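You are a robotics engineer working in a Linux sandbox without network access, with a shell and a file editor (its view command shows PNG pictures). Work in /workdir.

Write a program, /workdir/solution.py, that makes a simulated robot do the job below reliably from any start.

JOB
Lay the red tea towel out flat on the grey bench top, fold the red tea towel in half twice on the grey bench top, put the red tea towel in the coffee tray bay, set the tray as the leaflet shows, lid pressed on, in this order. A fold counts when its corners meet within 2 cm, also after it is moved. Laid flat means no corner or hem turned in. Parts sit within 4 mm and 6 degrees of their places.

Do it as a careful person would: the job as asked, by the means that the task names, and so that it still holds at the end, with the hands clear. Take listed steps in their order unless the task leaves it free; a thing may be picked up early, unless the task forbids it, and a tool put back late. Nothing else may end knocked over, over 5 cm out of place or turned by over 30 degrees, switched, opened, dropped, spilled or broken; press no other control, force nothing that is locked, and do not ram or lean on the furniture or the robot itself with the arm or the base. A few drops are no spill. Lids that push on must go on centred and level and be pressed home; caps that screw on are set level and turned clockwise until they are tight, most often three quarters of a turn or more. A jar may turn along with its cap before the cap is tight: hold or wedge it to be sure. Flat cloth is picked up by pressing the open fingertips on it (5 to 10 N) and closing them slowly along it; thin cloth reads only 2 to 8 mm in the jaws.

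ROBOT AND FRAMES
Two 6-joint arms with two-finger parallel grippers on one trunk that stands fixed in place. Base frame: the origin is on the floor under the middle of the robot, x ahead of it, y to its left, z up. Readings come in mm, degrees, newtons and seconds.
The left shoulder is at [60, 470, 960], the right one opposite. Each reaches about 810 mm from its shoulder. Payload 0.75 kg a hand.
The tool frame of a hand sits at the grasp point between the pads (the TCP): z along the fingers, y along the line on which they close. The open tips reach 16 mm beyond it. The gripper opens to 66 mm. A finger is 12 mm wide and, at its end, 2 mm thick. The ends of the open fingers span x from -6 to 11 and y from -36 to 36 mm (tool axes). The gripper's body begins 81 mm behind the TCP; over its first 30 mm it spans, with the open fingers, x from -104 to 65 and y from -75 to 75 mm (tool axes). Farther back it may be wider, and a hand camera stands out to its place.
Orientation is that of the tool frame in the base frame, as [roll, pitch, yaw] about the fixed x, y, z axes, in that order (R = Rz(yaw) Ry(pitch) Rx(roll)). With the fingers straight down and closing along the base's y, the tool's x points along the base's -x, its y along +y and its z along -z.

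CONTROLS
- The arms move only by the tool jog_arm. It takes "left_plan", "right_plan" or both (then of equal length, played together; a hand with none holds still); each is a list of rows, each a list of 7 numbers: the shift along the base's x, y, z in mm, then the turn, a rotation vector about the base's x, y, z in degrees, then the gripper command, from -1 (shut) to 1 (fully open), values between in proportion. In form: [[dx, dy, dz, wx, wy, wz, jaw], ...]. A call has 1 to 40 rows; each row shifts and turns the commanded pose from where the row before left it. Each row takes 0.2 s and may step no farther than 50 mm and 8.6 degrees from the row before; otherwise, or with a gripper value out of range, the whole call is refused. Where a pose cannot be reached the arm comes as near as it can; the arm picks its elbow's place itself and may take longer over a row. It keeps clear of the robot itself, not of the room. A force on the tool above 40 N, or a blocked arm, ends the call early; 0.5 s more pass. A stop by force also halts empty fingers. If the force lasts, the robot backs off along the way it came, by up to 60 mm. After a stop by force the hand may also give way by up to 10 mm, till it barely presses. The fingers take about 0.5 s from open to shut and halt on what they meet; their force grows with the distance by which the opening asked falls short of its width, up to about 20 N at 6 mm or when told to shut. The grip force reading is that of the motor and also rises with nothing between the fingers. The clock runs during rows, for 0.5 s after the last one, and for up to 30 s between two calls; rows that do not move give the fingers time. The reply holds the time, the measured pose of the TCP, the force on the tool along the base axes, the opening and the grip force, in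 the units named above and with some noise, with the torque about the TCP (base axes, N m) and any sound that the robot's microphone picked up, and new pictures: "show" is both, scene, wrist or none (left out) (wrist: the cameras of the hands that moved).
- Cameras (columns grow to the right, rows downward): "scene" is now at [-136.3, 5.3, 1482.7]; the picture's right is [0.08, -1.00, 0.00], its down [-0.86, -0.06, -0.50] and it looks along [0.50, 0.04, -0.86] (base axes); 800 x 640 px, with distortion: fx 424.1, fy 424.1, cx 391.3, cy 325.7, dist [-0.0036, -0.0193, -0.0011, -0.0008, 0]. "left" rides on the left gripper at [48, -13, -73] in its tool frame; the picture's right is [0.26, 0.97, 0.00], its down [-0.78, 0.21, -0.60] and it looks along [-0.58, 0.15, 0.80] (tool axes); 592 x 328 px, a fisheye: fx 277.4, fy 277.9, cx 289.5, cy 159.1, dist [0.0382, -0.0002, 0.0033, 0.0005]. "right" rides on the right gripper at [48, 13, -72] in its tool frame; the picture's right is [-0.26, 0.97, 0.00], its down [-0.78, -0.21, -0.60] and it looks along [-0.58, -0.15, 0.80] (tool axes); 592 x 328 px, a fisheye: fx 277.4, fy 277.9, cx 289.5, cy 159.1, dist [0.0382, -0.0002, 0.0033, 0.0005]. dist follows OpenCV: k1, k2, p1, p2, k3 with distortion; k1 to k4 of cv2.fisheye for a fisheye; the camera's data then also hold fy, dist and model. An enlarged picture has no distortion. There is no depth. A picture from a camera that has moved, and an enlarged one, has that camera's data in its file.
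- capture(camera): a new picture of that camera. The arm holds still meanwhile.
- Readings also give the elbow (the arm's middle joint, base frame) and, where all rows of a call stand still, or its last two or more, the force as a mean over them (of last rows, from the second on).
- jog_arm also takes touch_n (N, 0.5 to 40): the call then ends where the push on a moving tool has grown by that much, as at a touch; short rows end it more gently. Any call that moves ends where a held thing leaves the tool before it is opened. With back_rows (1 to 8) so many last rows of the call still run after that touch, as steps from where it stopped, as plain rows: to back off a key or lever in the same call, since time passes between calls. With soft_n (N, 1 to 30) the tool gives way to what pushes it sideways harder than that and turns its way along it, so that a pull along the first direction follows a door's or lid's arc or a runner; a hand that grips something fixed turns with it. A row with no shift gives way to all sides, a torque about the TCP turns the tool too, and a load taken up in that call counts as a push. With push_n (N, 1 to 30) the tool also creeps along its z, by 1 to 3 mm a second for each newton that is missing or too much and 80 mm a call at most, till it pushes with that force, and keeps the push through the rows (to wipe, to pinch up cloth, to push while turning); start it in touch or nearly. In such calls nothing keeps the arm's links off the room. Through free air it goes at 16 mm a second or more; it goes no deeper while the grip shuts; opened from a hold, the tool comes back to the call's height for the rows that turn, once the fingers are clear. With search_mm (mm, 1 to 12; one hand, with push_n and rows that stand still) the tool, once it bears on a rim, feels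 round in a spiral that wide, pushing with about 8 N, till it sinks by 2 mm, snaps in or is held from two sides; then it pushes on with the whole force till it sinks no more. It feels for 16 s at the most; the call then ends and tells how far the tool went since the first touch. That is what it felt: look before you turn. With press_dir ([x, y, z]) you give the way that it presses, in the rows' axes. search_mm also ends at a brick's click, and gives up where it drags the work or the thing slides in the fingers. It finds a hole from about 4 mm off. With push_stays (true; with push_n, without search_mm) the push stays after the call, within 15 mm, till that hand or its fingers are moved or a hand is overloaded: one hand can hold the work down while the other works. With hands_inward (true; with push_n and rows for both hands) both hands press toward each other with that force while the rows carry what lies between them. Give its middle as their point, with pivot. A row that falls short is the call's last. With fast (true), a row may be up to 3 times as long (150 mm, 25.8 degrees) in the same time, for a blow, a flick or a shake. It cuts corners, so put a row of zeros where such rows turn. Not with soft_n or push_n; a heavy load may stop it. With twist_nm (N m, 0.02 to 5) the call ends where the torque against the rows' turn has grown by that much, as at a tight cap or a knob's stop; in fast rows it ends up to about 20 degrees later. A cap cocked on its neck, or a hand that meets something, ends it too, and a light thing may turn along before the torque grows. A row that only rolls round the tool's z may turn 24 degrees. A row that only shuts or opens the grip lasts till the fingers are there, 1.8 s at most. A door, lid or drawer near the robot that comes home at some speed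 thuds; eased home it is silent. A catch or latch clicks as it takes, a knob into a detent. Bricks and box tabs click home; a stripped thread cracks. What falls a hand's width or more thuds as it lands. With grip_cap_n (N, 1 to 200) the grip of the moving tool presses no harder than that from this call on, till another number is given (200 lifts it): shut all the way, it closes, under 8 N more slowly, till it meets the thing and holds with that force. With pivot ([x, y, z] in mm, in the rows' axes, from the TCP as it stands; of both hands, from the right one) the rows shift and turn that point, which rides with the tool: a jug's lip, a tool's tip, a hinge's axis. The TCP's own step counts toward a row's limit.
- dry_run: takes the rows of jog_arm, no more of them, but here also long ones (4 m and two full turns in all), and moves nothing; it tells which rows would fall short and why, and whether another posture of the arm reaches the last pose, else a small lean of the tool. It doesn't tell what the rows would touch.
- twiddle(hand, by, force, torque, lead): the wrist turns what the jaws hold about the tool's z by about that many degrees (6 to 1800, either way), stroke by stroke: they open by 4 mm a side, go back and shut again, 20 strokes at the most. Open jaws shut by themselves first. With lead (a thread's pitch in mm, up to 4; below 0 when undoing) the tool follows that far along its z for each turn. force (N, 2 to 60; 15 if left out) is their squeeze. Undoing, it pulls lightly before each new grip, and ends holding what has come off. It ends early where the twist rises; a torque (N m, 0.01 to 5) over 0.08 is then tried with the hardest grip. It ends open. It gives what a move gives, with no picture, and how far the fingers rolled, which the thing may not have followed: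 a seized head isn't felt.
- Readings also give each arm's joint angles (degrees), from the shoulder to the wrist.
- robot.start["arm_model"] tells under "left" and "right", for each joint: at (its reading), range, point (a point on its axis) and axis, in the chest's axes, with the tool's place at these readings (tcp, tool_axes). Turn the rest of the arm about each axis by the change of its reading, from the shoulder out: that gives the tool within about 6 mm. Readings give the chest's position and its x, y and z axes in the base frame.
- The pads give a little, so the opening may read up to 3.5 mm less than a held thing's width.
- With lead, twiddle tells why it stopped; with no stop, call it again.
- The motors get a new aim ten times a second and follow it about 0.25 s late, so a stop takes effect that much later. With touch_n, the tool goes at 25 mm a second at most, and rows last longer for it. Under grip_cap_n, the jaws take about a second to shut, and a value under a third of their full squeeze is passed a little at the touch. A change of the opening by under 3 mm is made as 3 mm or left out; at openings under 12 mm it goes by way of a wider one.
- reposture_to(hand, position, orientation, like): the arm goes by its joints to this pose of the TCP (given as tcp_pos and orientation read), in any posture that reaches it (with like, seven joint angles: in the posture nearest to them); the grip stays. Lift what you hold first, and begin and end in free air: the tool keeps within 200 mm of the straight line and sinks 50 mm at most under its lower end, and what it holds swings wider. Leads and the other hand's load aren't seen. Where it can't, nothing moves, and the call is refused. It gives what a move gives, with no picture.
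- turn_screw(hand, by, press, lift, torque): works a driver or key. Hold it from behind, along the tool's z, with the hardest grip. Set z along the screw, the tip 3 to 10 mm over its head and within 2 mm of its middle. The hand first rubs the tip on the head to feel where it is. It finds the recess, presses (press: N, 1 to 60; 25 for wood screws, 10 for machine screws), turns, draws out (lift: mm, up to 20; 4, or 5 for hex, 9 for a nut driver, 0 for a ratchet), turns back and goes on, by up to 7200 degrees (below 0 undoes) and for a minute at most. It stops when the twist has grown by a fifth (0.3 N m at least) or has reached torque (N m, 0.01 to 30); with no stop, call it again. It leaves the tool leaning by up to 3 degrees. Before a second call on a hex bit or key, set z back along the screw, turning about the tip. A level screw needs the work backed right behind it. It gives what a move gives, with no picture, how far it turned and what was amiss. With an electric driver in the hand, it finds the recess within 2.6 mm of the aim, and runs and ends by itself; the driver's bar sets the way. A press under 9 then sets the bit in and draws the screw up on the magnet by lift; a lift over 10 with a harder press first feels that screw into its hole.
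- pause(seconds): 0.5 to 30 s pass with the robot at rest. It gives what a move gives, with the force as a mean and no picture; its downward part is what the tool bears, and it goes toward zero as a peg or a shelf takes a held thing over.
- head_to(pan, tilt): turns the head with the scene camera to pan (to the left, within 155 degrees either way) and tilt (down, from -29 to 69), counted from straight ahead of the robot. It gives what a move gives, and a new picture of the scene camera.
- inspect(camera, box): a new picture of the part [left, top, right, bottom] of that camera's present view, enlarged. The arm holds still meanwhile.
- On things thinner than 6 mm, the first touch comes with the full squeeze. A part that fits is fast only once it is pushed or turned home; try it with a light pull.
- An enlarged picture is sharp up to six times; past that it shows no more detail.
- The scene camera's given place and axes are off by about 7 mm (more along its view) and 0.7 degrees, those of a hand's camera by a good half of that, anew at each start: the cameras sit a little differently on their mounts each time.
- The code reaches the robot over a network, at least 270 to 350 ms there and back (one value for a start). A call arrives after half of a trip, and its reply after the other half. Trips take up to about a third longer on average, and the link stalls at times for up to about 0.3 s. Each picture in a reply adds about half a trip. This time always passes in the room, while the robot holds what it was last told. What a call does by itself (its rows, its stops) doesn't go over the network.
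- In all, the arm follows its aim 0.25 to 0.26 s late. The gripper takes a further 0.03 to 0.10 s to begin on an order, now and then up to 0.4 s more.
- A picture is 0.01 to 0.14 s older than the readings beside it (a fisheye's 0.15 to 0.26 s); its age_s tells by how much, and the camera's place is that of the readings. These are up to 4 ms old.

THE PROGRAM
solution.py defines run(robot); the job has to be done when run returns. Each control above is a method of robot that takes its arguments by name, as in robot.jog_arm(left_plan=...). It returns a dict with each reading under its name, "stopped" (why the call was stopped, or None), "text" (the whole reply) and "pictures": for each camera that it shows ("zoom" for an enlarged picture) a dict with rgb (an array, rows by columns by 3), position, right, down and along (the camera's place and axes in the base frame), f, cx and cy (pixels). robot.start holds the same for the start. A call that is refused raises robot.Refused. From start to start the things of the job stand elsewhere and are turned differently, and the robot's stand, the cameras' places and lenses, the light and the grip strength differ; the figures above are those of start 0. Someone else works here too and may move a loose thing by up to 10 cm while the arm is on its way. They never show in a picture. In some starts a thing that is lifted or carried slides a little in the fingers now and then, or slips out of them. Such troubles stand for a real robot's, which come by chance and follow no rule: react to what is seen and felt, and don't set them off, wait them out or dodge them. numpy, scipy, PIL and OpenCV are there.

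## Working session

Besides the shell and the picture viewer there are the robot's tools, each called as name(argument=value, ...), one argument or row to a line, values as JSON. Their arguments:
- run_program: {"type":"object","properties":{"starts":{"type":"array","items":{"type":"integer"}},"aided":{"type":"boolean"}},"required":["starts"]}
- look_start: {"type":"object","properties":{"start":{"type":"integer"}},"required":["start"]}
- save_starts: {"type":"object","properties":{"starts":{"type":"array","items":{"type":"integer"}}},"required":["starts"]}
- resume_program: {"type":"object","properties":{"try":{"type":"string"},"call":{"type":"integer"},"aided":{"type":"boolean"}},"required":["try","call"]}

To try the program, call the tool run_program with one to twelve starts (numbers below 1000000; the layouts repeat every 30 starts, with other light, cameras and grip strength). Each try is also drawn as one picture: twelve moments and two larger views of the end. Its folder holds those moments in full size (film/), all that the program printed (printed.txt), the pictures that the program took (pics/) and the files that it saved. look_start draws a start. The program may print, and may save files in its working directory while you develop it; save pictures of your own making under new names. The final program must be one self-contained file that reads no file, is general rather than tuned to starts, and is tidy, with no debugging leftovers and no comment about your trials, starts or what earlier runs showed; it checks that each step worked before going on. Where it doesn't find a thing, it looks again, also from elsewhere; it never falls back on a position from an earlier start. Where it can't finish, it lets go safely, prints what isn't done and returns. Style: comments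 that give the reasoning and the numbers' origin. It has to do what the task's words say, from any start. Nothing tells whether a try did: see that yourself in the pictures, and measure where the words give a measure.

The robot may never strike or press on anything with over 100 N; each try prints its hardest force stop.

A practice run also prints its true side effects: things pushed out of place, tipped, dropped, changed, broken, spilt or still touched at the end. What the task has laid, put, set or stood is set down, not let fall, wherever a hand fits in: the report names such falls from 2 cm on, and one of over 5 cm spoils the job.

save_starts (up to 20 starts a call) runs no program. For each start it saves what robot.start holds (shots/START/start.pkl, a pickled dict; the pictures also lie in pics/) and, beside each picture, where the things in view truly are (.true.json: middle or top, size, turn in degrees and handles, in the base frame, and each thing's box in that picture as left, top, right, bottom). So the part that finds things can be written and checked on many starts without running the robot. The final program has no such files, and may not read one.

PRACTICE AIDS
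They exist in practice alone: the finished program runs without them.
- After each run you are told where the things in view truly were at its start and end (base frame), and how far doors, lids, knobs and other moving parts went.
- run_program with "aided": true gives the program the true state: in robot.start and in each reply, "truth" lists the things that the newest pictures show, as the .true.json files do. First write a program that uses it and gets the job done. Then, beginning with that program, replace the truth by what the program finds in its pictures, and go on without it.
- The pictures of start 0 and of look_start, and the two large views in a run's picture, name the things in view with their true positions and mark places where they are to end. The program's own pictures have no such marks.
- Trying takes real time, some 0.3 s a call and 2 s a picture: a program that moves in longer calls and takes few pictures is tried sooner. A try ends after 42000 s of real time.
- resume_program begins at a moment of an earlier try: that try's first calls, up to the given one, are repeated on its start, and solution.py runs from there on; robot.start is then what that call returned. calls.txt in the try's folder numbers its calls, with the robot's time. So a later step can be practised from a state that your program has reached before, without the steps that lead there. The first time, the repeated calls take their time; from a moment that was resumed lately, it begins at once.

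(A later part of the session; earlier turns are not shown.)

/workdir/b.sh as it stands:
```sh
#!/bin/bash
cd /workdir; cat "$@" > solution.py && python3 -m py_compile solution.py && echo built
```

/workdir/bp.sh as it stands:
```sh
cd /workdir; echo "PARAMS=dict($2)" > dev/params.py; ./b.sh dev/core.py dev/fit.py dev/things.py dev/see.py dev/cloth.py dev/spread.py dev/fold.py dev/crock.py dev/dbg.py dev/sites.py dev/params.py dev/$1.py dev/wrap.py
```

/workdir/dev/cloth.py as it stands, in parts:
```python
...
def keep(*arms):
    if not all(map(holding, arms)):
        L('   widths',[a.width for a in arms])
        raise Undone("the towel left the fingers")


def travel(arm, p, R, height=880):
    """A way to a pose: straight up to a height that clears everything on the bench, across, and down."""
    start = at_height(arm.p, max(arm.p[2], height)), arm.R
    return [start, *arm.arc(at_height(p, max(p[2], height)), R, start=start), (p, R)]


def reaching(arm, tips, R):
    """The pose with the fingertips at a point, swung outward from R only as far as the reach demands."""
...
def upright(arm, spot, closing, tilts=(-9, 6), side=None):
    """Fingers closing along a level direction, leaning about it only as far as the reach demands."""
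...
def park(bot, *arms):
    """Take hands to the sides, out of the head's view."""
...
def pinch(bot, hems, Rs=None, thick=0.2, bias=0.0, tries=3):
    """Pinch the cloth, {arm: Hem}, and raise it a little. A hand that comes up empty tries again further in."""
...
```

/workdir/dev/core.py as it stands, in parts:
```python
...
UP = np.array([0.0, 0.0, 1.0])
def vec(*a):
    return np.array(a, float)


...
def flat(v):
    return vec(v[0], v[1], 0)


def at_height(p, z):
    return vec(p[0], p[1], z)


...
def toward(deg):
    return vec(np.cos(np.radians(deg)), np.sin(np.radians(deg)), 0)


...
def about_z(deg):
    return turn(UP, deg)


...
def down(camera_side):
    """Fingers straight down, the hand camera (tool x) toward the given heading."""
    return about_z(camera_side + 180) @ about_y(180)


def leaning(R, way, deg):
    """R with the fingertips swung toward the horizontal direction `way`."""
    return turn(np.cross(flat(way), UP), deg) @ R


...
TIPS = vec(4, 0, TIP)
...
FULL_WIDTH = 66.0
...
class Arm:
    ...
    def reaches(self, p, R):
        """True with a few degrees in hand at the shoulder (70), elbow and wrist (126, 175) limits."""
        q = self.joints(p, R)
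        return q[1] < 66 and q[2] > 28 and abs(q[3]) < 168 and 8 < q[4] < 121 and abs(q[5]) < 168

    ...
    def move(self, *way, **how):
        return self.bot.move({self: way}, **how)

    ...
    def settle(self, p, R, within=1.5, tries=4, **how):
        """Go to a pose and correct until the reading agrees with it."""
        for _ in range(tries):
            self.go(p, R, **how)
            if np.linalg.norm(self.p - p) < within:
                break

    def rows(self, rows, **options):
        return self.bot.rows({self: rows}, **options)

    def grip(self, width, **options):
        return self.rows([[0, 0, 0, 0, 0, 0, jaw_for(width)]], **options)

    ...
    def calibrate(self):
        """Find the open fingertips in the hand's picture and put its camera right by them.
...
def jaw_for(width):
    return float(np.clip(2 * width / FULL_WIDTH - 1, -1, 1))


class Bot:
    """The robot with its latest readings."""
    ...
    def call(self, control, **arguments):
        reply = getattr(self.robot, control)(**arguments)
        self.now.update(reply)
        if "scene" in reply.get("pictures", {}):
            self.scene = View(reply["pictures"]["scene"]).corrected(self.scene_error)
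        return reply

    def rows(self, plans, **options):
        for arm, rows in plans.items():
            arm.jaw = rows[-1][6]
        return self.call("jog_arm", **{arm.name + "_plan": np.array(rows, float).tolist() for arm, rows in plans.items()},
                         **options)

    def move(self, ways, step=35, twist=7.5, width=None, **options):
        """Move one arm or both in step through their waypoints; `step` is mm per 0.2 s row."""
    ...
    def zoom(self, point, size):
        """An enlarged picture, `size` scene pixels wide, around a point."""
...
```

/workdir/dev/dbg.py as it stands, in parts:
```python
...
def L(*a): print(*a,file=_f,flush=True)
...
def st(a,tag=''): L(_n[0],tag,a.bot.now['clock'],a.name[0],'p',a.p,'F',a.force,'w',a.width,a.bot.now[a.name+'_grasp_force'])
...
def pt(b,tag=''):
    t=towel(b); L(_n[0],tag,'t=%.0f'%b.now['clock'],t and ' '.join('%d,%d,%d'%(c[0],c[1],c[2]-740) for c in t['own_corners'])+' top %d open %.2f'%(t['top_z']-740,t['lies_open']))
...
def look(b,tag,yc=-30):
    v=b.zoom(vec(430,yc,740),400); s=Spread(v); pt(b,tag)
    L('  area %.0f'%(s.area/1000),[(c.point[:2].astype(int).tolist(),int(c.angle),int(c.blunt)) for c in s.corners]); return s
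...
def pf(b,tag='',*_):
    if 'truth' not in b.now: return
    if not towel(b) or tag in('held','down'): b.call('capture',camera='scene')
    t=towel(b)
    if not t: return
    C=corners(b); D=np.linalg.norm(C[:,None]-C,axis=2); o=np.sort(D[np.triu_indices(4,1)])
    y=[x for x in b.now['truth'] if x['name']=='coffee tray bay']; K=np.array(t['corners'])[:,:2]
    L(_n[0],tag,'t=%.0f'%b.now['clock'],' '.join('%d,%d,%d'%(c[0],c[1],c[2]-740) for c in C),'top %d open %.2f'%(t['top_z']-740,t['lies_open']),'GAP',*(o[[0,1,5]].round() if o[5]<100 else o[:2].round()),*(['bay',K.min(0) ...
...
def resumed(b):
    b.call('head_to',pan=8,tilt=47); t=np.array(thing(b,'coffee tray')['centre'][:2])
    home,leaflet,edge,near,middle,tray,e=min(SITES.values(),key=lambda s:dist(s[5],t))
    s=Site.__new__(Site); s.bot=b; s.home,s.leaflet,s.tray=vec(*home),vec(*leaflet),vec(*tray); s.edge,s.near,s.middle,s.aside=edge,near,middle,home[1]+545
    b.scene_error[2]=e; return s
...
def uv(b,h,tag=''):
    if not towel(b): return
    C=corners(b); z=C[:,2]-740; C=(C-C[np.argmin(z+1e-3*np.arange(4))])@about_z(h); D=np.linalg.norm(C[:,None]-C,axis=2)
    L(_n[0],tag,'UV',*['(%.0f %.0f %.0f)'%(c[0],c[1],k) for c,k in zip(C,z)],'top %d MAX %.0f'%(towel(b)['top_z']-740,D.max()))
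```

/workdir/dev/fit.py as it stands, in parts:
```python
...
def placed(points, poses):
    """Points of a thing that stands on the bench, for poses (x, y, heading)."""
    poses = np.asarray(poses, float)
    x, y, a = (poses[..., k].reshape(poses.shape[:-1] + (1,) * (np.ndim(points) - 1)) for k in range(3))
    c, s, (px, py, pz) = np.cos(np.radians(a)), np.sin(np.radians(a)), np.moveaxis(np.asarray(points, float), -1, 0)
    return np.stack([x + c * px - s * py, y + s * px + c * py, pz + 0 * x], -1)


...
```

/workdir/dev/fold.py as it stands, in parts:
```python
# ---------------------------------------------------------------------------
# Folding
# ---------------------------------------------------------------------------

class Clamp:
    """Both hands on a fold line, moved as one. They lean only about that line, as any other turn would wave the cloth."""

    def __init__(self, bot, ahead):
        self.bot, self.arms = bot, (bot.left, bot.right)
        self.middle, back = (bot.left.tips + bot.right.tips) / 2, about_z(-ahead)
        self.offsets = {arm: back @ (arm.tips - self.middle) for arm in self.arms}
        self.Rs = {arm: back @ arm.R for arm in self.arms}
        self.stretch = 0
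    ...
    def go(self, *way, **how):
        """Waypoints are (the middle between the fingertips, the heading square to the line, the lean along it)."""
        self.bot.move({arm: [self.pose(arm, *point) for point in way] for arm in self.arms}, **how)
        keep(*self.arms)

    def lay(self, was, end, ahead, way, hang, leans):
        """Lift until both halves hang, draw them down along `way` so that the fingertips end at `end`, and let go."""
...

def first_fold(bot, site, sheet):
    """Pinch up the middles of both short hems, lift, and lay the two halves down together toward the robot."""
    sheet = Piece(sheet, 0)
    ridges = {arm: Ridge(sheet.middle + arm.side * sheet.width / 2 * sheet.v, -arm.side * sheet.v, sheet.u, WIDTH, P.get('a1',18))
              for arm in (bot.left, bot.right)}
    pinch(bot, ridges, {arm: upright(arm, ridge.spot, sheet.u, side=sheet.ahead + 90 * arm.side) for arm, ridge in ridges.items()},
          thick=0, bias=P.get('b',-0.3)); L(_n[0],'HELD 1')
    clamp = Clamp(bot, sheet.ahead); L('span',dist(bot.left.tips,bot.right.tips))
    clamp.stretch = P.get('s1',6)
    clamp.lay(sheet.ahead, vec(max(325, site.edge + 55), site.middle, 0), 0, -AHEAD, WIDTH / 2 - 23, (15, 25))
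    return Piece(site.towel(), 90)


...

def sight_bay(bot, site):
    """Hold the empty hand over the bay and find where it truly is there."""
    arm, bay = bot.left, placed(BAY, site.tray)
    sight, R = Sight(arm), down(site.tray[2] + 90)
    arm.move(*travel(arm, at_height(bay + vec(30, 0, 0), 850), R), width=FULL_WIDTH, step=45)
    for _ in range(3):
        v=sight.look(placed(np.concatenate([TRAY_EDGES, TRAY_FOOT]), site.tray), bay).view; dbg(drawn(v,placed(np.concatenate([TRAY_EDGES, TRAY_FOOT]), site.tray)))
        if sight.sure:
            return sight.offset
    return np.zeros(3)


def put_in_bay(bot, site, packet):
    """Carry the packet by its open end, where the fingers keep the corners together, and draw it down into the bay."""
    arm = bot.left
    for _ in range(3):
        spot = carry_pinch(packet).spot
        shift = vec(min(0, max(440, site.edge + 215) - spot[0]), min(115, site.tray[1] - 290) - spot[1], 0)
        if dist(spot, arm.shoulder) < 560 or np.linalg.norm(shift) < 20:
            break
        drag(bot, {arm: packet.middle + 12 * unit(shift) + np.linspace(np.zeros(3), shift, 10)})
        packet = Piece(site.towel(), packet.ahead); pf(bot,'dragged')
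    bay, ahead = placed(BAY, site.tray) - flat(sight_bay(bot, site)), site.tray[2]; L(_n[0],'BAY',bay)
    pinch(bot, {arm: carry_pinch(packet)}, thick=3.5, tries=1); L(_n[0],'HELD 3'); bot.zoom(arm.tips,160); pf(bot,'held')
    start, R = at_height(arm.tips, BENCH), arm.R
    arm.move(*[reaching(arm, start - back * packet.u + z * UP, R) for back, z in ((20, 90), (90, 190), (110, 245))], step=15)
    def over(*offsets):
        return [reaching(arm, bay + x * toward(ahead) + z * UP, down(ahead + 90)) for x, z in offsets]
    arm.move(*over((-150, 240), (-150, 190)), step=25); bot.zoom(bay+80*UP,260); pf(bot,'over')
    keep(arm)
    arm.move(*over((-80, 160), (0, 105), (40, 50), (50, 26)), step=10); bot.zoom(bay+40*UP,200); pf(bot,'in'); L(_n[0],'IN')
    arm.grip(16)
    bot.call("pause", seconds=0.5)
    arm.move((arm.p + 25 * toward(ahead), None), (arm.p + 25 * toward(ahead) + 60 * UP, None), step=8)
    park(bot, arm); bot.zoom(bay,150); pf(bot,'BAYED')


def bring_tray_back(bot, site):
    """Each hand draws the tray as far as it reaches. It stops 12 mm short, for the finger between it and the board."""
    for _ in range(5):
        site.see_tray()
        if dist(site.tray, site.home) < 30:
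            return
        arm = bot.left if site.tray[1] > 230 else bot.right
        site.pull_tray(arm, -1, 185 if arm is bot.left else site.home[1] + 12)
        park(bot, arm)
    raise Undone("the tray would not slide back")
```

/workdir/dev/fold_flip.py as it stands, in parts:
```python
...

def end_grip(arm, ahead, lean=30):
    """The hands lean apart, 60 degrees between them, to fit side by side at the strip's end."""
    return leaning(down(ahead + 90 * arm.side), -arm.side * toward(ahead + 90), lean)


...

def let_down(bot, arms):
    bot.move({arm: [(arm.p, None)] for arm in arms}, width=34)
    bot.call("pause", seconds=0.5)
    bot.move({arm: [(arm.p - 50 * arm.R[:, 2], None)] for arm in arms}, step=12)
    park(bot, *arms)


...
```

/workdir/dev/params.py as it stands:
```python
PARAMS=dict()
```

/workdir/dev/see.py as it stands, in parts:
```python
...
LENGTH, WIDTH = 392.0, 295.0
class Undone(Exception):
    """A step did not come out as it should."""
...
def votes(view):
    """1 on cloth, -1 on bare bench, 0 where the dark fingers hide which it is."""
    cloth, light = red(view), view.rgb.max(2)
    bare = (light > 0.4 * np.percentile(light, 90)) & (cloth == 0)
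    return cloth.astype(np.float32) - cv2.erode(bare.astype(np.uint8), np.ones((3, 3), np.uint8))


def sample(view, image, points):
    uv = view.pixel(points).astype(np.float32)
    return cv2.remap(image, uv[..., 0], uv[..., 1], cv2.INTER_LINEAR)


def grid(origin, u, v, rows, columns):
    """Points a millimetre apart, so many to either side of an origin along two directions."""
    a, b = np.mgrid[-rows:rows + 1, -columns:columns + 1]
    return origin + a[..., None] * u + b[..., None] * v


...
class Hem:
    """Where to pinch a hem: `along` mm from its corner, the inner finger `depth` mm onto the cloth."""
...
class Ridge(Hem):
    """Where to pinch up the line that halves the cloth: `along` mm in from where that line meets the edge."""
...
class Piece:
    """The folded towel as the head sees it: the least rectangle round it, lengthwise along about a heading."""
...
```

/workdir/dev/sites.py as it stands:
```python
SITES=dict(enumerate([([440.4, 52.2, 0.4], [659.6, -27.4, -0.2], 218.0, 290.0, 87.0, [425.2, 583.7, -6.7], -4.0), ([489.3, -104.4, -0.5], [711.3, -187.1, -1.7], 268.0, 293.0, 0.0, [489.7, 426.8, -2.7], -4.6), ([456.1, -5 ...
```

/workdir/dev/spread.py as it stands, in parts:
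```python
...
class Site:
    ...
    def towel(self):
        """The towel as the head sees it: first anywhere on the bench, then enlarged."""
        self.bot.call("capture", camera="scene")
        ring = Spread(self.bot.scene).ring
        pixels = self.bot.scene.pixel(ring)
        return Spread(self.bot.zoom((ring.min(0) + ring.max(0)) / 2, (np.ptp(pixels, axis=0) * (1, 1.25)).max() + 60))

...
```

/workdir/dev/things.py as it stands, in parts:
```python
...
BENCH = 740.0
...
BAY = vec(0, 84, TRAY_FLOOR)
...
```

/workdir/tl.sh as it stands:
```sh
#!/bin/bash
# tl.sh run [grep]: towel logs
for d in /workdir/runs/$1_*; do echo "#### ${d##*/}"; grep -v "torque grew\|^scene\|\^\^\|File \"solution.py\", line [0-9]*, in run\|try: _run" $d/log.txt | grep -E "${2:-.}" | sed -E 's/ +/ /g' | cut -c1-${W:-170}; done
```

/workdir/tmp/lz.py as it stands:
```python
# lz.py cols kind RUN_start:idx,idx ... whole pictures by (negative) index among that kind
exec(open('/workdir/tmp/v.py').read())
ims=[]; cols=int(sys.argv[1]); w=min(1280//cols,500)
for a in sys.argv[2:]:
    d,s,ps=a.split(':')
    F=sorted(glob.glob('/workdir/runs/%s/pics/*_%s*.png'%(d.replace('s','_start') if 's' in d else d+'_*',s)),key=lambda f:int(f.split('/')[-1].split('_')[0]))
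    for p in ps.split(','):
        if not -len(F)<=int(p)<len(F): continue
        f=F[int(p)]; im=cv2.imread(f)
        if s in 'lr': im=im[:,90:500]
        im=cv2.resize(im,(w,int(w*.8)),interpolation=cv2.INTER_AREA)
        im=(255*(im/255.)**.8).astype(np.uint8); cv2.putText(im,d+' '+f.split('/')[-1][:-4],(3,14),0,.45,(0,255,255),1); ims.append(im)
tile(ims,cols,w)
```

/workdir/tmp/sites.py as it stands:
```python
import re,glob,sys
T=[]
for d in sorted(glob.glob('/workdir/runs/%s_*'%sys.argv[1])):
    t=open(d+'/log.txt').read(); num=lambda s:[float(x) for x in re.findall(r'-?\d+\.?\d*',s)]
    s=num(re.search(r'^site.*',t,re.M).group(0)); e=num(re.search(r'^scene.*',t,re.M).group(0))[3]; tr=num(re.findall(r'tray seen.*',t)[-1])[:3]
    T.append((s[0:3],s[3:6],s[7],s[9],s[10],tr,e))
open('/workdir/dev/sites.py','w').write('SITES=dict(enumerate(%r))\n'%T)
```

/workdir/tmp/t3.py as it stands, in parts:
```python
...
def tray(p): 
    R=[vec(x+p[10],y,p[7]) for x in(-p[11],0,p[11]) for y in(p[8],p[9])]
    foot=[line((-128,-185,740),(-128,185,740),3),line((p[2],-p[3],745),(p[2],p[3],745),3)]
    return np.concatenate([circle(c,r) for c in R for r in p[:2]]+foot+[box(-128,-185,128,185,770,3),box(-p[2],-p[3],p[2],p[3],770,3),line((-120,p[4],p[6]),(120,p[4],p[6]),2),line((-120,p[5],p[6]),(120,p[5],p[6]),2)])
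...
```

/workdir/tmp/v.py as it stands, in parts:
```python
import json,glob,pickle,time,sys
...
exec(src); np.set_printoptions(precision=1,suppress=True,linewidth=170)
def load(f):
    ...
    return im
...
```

View /workdir/tmp/m.png

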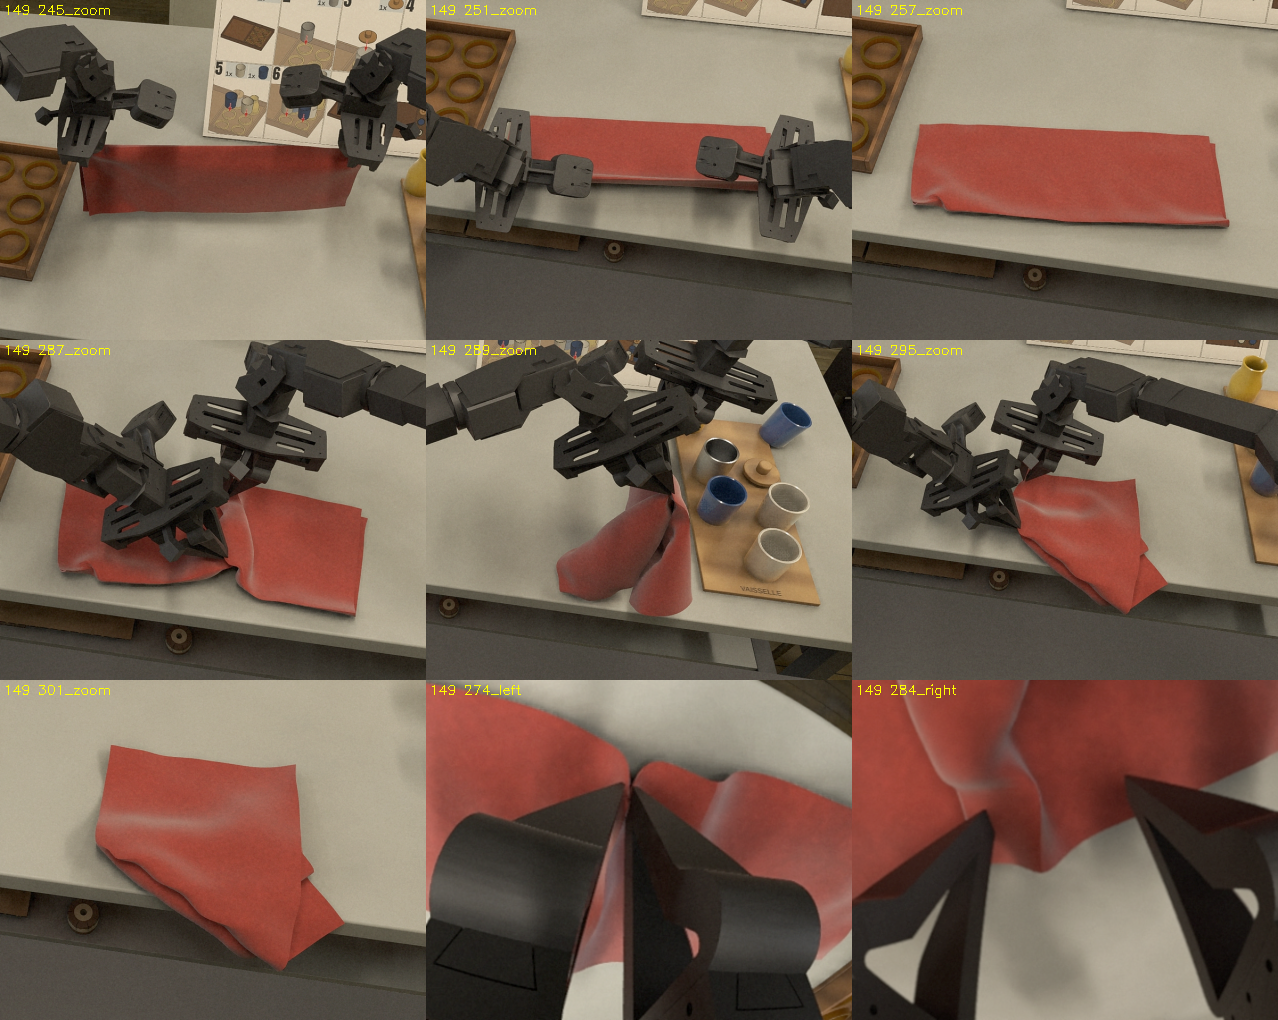

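```bash
cd /workdir
python3 - <<'E'
old=open('/workdir/dev/fold_flip.py').read()
cur=open('/workdir/dev/fold.py').read()
head=old[:old.index("def end_grip(")]
letd=old[old.index("def let_down("):old.index("# ---------------------------------------------------------------------------\n# Into the bay")]
clamp=cur[cur.index("class Clamp:"):cur.index("def first_fold(")]
sight=old[old.index("def sight_bay("):old.index("def put_in_bay(")]
back=old[old.index("def bring_tray_back("):]
second='''def raise_ridge(bot, arm, strip):
    """Pinch up the middle of the strip's closed edge, which raises a ridge right across both layers."""
    ridge = Ridge(strip.middle + strip.width / 2 * strip.v, -strip.v, strip.u, LENGTH, P.get('a2',10))
    for _ in range(3):
        pinch(bot, {arm: ridge}, {arm: upright(arm, ridge.spot, strip.u, side=strip.ahead + 90)}, thick=0, bias=-0.5)
        if arm.width > 2.6:     # a ridge of the top layer alone reads 2.2 mm at most
            return ridge.shift
        arm.go(arm.p - 24 * UP, step=8)
        arm.grip(FULL_WIDTH)
        ridge.along -= 2
    raise Undone("only the top layer came up")


def take_ridge(bot, arm, spot, strip):
    """Close on the ridge by the open edge, clear of the bench, where the fingers would drag one half along."""
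    for lean in range(12, 36, 2):
        R = leaning(down(strip.ahead + 90), strip.u, lean)
        if arm.reaches(spot - 15 * strip.v + 15 * UP - R @ TIPS, R):
            break
    arm.move(*travel(arm, spot + 60 * UP - R @ TIPS, R, 860), width=FULL_WIDTH)
    arm.calibrate()
    view = arm.look()
    beside = sample(view, votes(view), grid(spot, -strip.v, strip.u, 50, 70))[:, np.r_[:30, -30:0]]
    spot = spot - (np.argmax(beside.sum(1).cumsum()) - 50 - 24) * strip.v; L('spot',spot,lean)
    for height in (16, 11):
        arm.settle(spot + height * UP - R @ TIPS, R, step=10, width=52, tries=2); arm.look()
        arm.rows([[0, 0, 0, 0, 0, 0, jaw_for(width)] for width in (45, 38, 31, 24, 18, 12, 0, 0, 0)]); st(arm); arm.look()
        if arm.width > 3.2:
            return
    raise Undone("the ridge did not rise in both layers")


def second_fold(bot, site, strip):
    """Lift the strip by its middle until both halves hang, and lay them down together toward the left."""
    near, far = bot.left, bot.right
    shift = raise_ridge(bot, near, strip)
    R, tips = leaning(near.R, -strip.u, 42), at_height(near.tips, BENCH + 30)
    near.go(near.p + (BENCH + P.get('H1',70) - near.tips[2]) * UP, step=10)
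    near.settle(tips - R @ TIPS, R, step=8, twist=5, tries=2); bot.call('capture',camera='scene'); pt(bot,'tent')
    take_ridge(bot, far, at_height(tips - shift - (strip.width - 38) * strip.v, BENCH), strip)
    keep(near, far); bot.zoom(at_height(strip.middle,760),200); pt(bot); L(_n[0],'HELD 2')
    clamp = Clamp(bot, strip.ahead); L('d',near.tips-far.tips)
    clamp.stretch = P.get('s2',2)
    clamp.lay(strip.ahead, vec(max(350, site.edge + 95), max(20, site.home[1] + 25), 0), 90, toward(90), LENGTH / 2 - 28, (0, 0))
    return Piece(site.towel(), 90)


'''
bay='''# ---------------------------------------------------------------------------
# Into the bay
# ---------------------------------------------------------------------------

'''+sight+'''def put_in_bay(bot, site, packet):
    """Tow the packet over the rim by its closed corner. Hanging, it would fall open; trailing, its layers stay as they lie."""
    arm = bot.left
    bay, along = placed(BAY, site.tray) - flat(sight_bay(bot, site)), site.tray[2]; L(_n[0],'BAY',bay)
    hem = Hem(packet.middle + packet.length / 2 * packet.u + packet.width / 2 * packet.v, -packet.v, -packet.u, 24, 30)
    pinch(bot, {arm: hem}, {arm: upright(arm, hem.spot, packet.u, side=packet.ahead + 90)}, thick=2.5); L(_n[0],'HELD 3'); pf(bot,'held')
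    def over(x, y, z, spine):
        return reaching(arm, at_height(bay + about_z(along) @ vec(x, y, 0), BENCH + z), down(along + spine + 90))
    x, y, _ = about_z(-along) @ (arm.tips - bay); H=P.get('H',65)
    arm.move(over(x, y + 20, H, 85), over(-85, -330, H, 60), over(-85, -160, H, 55), step=14); bot.zoom(bay+vec(-60,-200,20),260); pf(bot,'wall')
    arm.move(over(-85, 0, H, 53), step=14); bot.zoom(bay+vec(-40,-100,20),240); pf(bot,'rings')
    arm.move(over(-60, 35, H, 42), over(0, 55, H, 22), over(50, 62, H - 10, 8), over(88, 62, 34, 0), step=10); bot.zoom(bay,200); pf(bot,'in'); L(_n[0],'IN')
    keep(arm)
    arm.go(*over(84, 58, 24, 0), step=6)
    arm.grip(24)
    bot.call("pause", seconds=0.5)
    arm.go(arm.p + 60 * UP, step=10)
    park(bot, arm); bot.zoom(bay,150); pf(bot,'BAYED')


'''
open('/workdir/dev/fold.py','w').write(head+letd+clamp+second+bay+back)
E
cat > dev/e12.py <<'E'
def run(robot):
    P.update(PARAMS)
    bot=Bot(robot); site=resumed(bot); uv(bot,90,'START')
    put_in_bay(bot,site,Piece(site.towel(),90)); uv(bot,0,'BAY')
E
./bp.sh e12 ""
```

```text
built
```

resume_program(
  try="runs/147_start1",
  call=278,
  aided=true,
)

```text
start 1: the program ran to its end; ended at 582 s after 31 calls; force stops 0; side effects: none; picture: runs/150_start1/film.png
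truly, at the start (base frame, mm): red tea towel middle [506.0, 326.0, 760.0], its own corners [[509.0, 397.0, 745.0], [605.0, 336.0, 757.0], [520.0, 271.0, 787.0], [401.0, 370.0, 741.0]], 27% lying open; grey bench top top [675.0, 10.0, 740.0], turned -90.0 degrees; coffee tray bay top [495.0, -17.0, 745.0], turned -90.0 degrees; espresso cup middle [366.0, -399.0, 777.0], turned -55.0 degrees; espresso cup middle [449.0, -348.0, 777.0], turned -90.0 degrees; espresso cup middle [624.0, -481.0, 774.0], turned -118.0 degrees; espresso cup middle [449.0, -432.0, 777.0], turned -90.0 degrees; sugar pot middle [522.0, -352.0, 779.0], turned 76.0 degrees; milk flask middle [631.0, -339.0, 786.0], turned -46.0 degrees; sugar pot lid middle [533.0, -432.0, 762.0], turned -90.0 degrees; coffee tray middle [495.0, -100.0, 755.0], turned -90.0 degrees; crockery board middle [485.0, -390.0, 744.0], turned -90.0 degrees
truly, at the end (base frame, mm): red tea towel middle [494.0, 516.0, 750.0], its own corners [[400.0, 434.0, 749.0], [393.0, 455.0, 751.0], [409.0, 469.0, 752.0], [401.0, 433.0, 748.0]], 26% lying open; grey bench top top [675.0, 10.0, 740.0], turned -90.0 degrees; coffee tray bay top [494.0, 517.0, 745.0], turned -92.0 degrees; espresso cup middle [366.0, -399.0, 777.0], turned -55.0 degrees; espresso cup middle [449.0, -348.0, 777.0], turned -90.0 degrees; espresso cup middle [624.0, -481.0, 774.0], turned -118.0 degrees; espresso cup middle [449.0, -432.0, 777.0], turned -90.0 degrees; sugar pot middle [522.0, -352.0, 779.0], turned 76.0 degrees; milk flask middle [631.0, -339.0, 786.0], turned -46.0 degrees; sugar pot lid middle [533.0, -432.0, 762.0], turned -90.0 degrees; coffee tray middle [491.0, 433.0, 755.0], turned -92.0 degrees; crockery board middle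 [485.0, -390.0, 744.0], turned -90.0 degrees
```

```bash
cd /workdir && ./tl.sh 150; python3 tmp/lz.py 2 150:z:-4,-3,-2,-1
```

```text
#### 150_start1
1 START UV (-4 -11 2) (-11 7 5) (-12 10 6) (0 0 1) top 18 MAX 23
 piece [383.3 -56.9] 86 201 x 163 fill 0.952
 sight 0.45 [ 3.2 -4.2 7.6] [-1.1 0.9 -1.1]
5 BAY [490.5 514.9 745.5]
 l shift [ 7. -0.4] [-1. 0.1] level 5.5 z 743
 HOLD l d30 w 1.9 f 19
18 HELD 3
19 held t=554 464,-151,2 446,-158,4 443,-153,6 455,-148,1 top 39 open 0.26 GAP 6.0 10.0 21.0
21 wall t=561 411,142,2 389,147,4 386,169,6 404,149,1 top 78 open 0.25 GAP 10.0 15.0 37.0
23 rings t=565 406,297,17 386,305,26 385,325,30 406,300,16 top 79 open 0.24 GAP 3.0 20.0 37.0
25 in t=571 399,433,9 392,454,11 409,469,12 401,432,8 top 46 open 0.26 GAP 2.0 22.0 38.0
25 IN
31 BAYED t=581 400,434,9 393,455,11 409,469,12 401,433,8 top 35 open 0.26 GAP 2.0 21.0 37.0 bay [-104. -83.] [98. 78.]
31 BAY UV (-1 1 9) (-8 22 11) (8 36 12) (0 0 8) top 35 MAX 37
```

View /workdir/tmp/m.png

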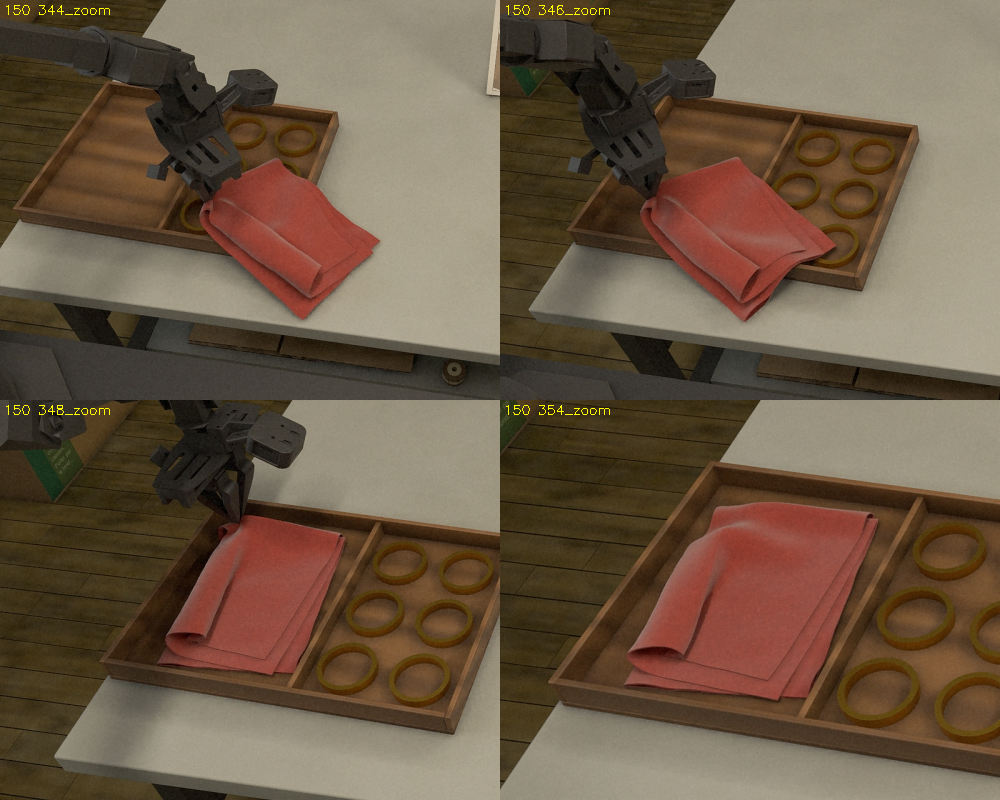

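```bash
cd /workdir; wc -l dev/*.py; cat bp.sh; cat dev/fold.py
```

```text
   217 dev/cloth.py
   228 dev/cloth_136.py
   369 dev/core.py
   311 dev/crock.py
    77 dev/dbg.py
     6 dev/e.py
     7 dev/e1.py
     8 dev/e10.py
    18 dev/e11.py
     4 dev/e12.py
    25 dev/e13.py
    33 dev/e14.py
    12 dev/e15.py
    27 dev/e16.py
    30 dev/e17.py
    15 dev/e18.py
     7 dev/e2.py
    12 dev/e3.py
     9 dev/e4.py
     4 dev/e5.py
    11 dev/e6.py
     9 dev/e7.py
    22 dev/e8.py
     9 dev/e9.py
    13 dev/e_play.py
    10 dev/e_x.py
   150 dev/fit.py
   203 dev/fold.py
   204 dev/fold_136.py
   204 dev/fold_flip.py
   155 dev/lay.py
   163 dev/lib0.py
    13 dev/m1.py
     1 dev/params.py
    86 dev/pinch.py
   220 dev/see.py
     1 dev/sites.py
   214 dev/spread.py
   115 dev/things.py
   169 dev/towel.py
   150 dev/towel_old.py
    46 dev/vis.py
     5 dev/wrap.py
  3592 total
cd /workdir; echo "PARAMS=dict($2)" > dev/params.py; ./b.sh dev/core.py dev/fit.py dev/things.py dev/see.py dev/cloth.py dev/spread.py dev/fold.py dev/crock.py dev/dbg.py dev/sites.py dev/params.py dev/$1.py dev/wrap.py
# ---------------------------------------------------------------------------
# Folding
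# ---------------------------------------------------------------------------

def far_corners(bot, hems, guess, ahead, width):
    """For each hand the corner on which it is to lay its own, and the heading of that end."""
    end, ahead = find_end(bot.zoom(at_height(guess - 50 * toward(ahead), BENCH), 150 + width / 2.5), guess, ahead, width)
    v = toward(ahead + 90)
    return {arm: Hem(end + arm.side * width / 2 * v, -arm.side * v, -toward(ahead), hem.along + 1, hem.depth)
            for arm, hem in hems.items()}, ahead


def come_down(bot, pair, corners, ahead, lean, steps, reach=20):
    """Bring each hand toward its corner by steps of (mm short, height), aiming anew by its own camera between them."""
    Rs = {arm: pair.pose(arm, at_height(corner.corner, BENCH + 22), ahead, lean)[1] for arm, corner in corners.items()}
    for k, (short, height) in enumerate(steps):
        if k:
            L('   aim',*[corner.align(arm.look(), reach)[:2] for arm, corner in corners.items()])
        bot.move({arm: [(at_height(corner.grasp - short * toward(ahead), BENCH + height) - Rs[arm] @ TIPS, Rs[arm])]
                  for arm, corner in corners.items()}, step=9)
        keep(*corners)
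    L('   lean',*[(a.R[:,2]@about_z(ahead))[:2]*57.3 for a in corners])


def roll_crease(bot, corners, mapped, ahead, half):
    """Edge each hand forward until its end of the crease has rolled to the middle of the cloth.

    A pinch takes more or less cloth, by 2 cm. The crease tells how much, since it moves on in jumps of 21 mm,
    and for a pinch of the usual depth the last jump comes 37 mm short of the corner."""
    u, limits = toward(ahead), {}
    moving, middle = list(corners), sum(corner.corner for corner in mapped.values()) / 2 - half * u
    while moving:
        view = bot.zoom(at_height(middle, BENCH), 270); o=''
        for arm in list(moving):
            short, below = (corners[arm].grasp - arm.tips) @ u, mapped[arm].to_crease(view); o+=' | %s s%.0f z%.0f B%d'%(arm.name[0],short,arm.tips[2]-740,below)
            if below < limits.setdefault(arm, np.clip(below - 10, half + 5, half + 11)) or short < 26:
                corners[arm].depth += min(short, 60) - 37
                moving.remove(arm)
        L(_n[0],o,*(['  T',(globals()['corners'](bot)@u).round(),globals()['corners'](bot)[:,2]-740] if 'truth' in bot.now else []))
        if moving and bot.rows({arm: [[*(2 * u), 0, 0, 0, arm.jaw]] * 3 for arm in moving})["stopped"]:
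            raise Undone("the fold was hindered")


def first_fold(bot, site, sheet):
    """Turn the near long hem over onto the far one. Lifting it also draws the far one within reach."""
    flat_piece = Piece(sheet, 0)
    ahead, u = flat_piece.ahead, flat_piece.u
    pair, hems = take_near_hem(bot, sheet); L(_n[0],'HELD 1')
    start = flat(bot.left.tips + bot.right.tips) / 2
    foot = vec(max(285, site.edge + 25), start[1], BENCH)
    pair.go((at_height(start, BENCH + 50), ahead, 0), (foot + 5 * u + 85 * UP, ahead, -10), (foot + 135 * UP, ahead, -21),
            (foot + 20 * u + 122 * UP, ahead, -28), step=12)
    corners, ahead = far_corners(bot, hems, foot + 215 * u, ahead, LENGTH)
    mapped = copy.deepcopy(list(corners.values()))
    pair.go((foot + 65 * u + 100 * UP, ahead, -35), step=12)
    come_down(bot, pair, corners, ahead, -35, [(85, 75), (62, 60)], 35)
    roll_crease(bot, corners, dict(zip(corners, mapped)), ahead, WIDTH / 2)
    come_down(bot, pair, corners, ahead, -35, [(19, 60), (10, 42), (2, 25)]); bot.zoom(at_height(foot+130*u,740),270); pf(bot,'low')
    let_down(bot, hems)
    return Piece(site.towel(), ahead + 90)


def let_down(bot, arms):
    bot.move({arm: [(arm.p, None)] for arm in arms}, width=34)
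    bot.call("pause", seconds=0.5)
    bot.move({arm: [(arm.p - 50 * arm.R[:, 2], None)] for arm in arms}, step=12)
    park(bot, *arms)


class Clamp:
    """Both hands on a fold line, moved as one. They lean only about that line, as any other turn would wave the cloth."""

    def __init__(self, bot, ahead):
        self.bot, self.arms = bot, (bot.left, bot.right)
        self.middle, back = (bot.left.tips + bot.right.tips) / 2, about_z(-ahead)
        self.offsets = {arm: back @ (arm.tips - self.middle) for arm in self.arms}
        self.Rs = {arm: back @ arm.R for arm in self.arms}
        self.stretch = 0

    def pose(self, arm, middle, ahead, lean):
        tips = middle + about_z(ahead) @ (self.offsets[arm] + vec(0, arm.side * self.stretch / 2, 0))
        outward = np.sign(toward(ahead) @ (tips - arm.shoulder))
        for more in range(0, 30, 2):
            R = leaning(about_z(ahead) @ self.Rs[arm], toward(ahead), lean + outward * more)
            if arm.reaches(tips - R @ TIPS, R):
                break
        return tips - R @ TIPS, R

    def go(self, *way, **how):
        """Waypoints are (the middle between the fingertips, the heading square to the line, the lean along it)."""
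        self.bot.move({arm: [self.pose(arm, *point) for point in way] for arm in self.arms}, **how)
        keep(*self.arms)

    def lay(self, was, end, ahead, way, hang, leans):
        """Lift until both halves hang, draw them down along `way` so that the fingertips end at `end`, and let go."""
        def at(run, z, lean=leans[0]):
            return at_height(end + (run - hang) * way, BENCH + z), ahead, lean
        self.go((at_height(self.middle, BENCH + hang + 45), was, 0), at(-55, hang + 50), step=14); self.bot.zoom(at(-55,120)[0],260); pt(self.bot,'hang')
        self.go(at(-55, hang + 16), step=8)
        self.bot.call("pause", seconds=1); pt(self.bot,'start')
        self.go(at(40, hang - 28), at(hang - 42, 50, leans[1]), step=12)
        self.stretch = 0
        self.go(at(hang - 12, 28, leans[1]), step=10); self.bot.zoom(at(90,20)[0],260); pt(self.bot,'low'); L(_n[0])
        self.bot.move({arm: [(arm.p, None)] for arm in self.arms}, width=18)
        self.bot.call("pause", seconds=0.5)
        self.bot.move({arm: [self.pose(arm, *at(hang + run, z, leans[1])) for run, z in ((10, 22), (36, 20), (36, 60))]
                       for arm in self.arms}, step=8)
        park(self.bot, *self.arms)


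def raise_ridge(bot, arm, strip):
    """Pinch up the middle of the strip's closed edge, which raises a ridge right across both layers."""
    ridge = Ridge(strip.middle + strip.width / 2 * strip.v, -strip.v, strip.u, LENGTH, P.get('a2',10))
    for _ in range(3):
        pinch(bot, {arm: ridge}, {arm: upright(arm, ridge.spot, strip.u, side=strip.ahead + 90)}, thick=0, bias=-0.5)
        if arm.width > 2.6:     # a ridge of the top layer alone reads 2.2 mm at most
            return ridge.shift
        arm.go(arm.p - 24 * UP, step=8)
        arm.grip(FULL_WIDTH)
        ridge.along -= 2
    raise Undone("only the top layer came up")


def take_ridge(bot, arm, spot, strip):
    """Close on the ridge by the open edge, clear of the bench, where the fingers would drag one half along."""
    for lean in range(12, 36, 2):
        R = leaning(down(strip.ahead + 90), strip.u, lean)
        if arm.reaches(spot - 15 * strip.v + 15 * UP - R @ TIPS, R):
            break
    arm.move(*travel(arm, spot + 60 * UP - R @ TIPS, R, 860), width=FULL_WIDTH)
    arm.calibrate()
    view = arm.look()
    beside = sample(view, votes(view), grid(spot, -strip.v, strip.u, 50, 70))[:, np.r_[:30, -30:0]]
    spot = spot - (np.argmax(beside.sum(1).cumsum()) - 50 - 24) * strip.v; L('spot',spot,lean)
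    for height in (16, 11):
        arm.settle(spot + height * UP - R @ TIPS, R, step=10, width=52, tries=2); arm.look()
        arm.rows([[0, 0, 0, 0, 0, 0, jaw_for(width)] for width in (45, 38, 31, 24, 18, 12, 0, 0, 0)]); st(arm); arm.look()
        if arm.width > 3.2:
            return
    raise Undone("the ridge did not rise in both layers")


def second_fold(bot, site, strip):
    """Lift the strip by its middle until both halves hang, and lay them down together toward the left."""
    near, far = bot.left, bot.right
    shift = raise_ridge(bot, near, strip)
    R, tips = leaning(near.R, -strip.u, 42), at_height(near.tips, BENCH + 30)
    near.go(near.p + (BENCH + P.get('H1',70) - near.tips[2]) * UP, step=10)
    near.settle(tips - R @ TIPS, R, step=8, twist=5, tries=2); bot.call('capture',camera='scene'); pt(bot,'tent')
    take_ridge(bot, far, at_height(tips - shift - (strip.width - 38) * strip.v, BENCH), strip)
    keep(near, far); bot.zoom(at_height(strip.middle,760),200); pt(bot); L(_n[0],'HELD 2')
    clamp = Clamp(bot, strip.ahead); L('d',near.tips-far.tips)
    clamp.stretch = P.get('s2',2)
    clamp.lay(strip.ahead, vec(max(350, site.edge + 95), max(20, site.home[1] + 25), 0), 90, toward(90), LENGTH / 2 - 28, (0, 0))
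    return Piece(site.towel(), 90)


# ---------------------------------------------------------------------------
# Into the bay
# ---------------------------------------------------------------------------

def sight_bay(bot, site):
    """Hold the empty hand over the bay and find where it truly is there."""
    arm, bay = bot.left, placed(BAY, site.tray)
    sight, R = Sight(arm), down(site.tray[2] + 90)
    arm.move(*travel(arm, at_height(bay + vec(30, 0, 0), 850), R), width=FULL_WIDTH, step=45)
    for _ in range(3):
        v=sight.look(placed(np.concatenate([TRAY_EDGES, TRAY_FOOT]), site.tray), bay).view; dbg(drawn(v,placed(np.concatenate([TRAY_EDGES, TRAY_FOOT]), site.tray)))
        if sight.sure:
            return sight.offset
    return np.zeros(3)


def put_in_bay(bot, site, packet):
    """Tow the packet over the rim by its closed corner. Hanging, it would fall open; trailing, its layers stay as they lie."""
    arm = bot.left
    bay, along = placed(BAY, site.tray) - flat(sight_bay(bot, site)), site.tray[2]; L(_n[0],'BAY',bay)
    hem = Hem(packet.middle + packet.length / 2 * packet.u + packet.width / 2 * packet.v, -packet.v, -packet.u, 24, 30)
    pinch(bot, {arm: hem}, {arm: upright(arm, hem.spot, packet.u, side=packet.ahead + 90)}, thick=2.5); L(_n[0],'HELD 3'); pf(bot,'held')
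    def over(x, y, z, spine):
        return reaching(arm, at_height(bay + about_z(along) @ vec(x, y, 0), BENCH + z), down(along + spine + 90))
    x, y, _ = about_z(-along) @ (arm.tips - bay); H=P.get('H',65)
    arm.move(over(x, y + 20, H, 85), over(-85, -330, H, 60), over(-85, -160, H, 55), step=14); bot.zoom(bay+vec(-60,-200,20),260); pf(bot,'wall')
    arm.move(over(-85, 0, H, 53), step=14); bot.zoom(bay+vec(-40,-100,20),240); pf(bot,'rings')
    arm.move(over(-60, 35, H, 42), over(0, 55, H, 22), over(50, 62, H - 10, 8), over(88, 62, 34, 0), step=10); bot.zoom(bay,200); pf(bot,'in'); L(_n[0],'IN')
    keep(arm)
    arm.go(*over(84, 58, 24, 0), step=6)
    arm.grip(24)
    bot.call("pause", seconds=0.5)
    arm.go(arm.p + 60 * UP, step=10)
    park(bot, arm); bot.zoom(bay,150); pf(bot,'BAYED')


def bring_tray_back(bot, site):
    """Each hand draws the tray as far as it reaches. It stops 12 mm short, for the finger between it and the board."""
    for _ in range(5):
        site.see_tray()
        if dist(site.tray, site.home) < 30:
            return
        arm = bot.left if site.tray[1] > 230 else bot.right
        site.pull_tray(arm, -1, 185 if arm is bot.left else site.home[1] + 12)
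        park(bot, arm)
    raise Undone("the tray would not slide back")
```

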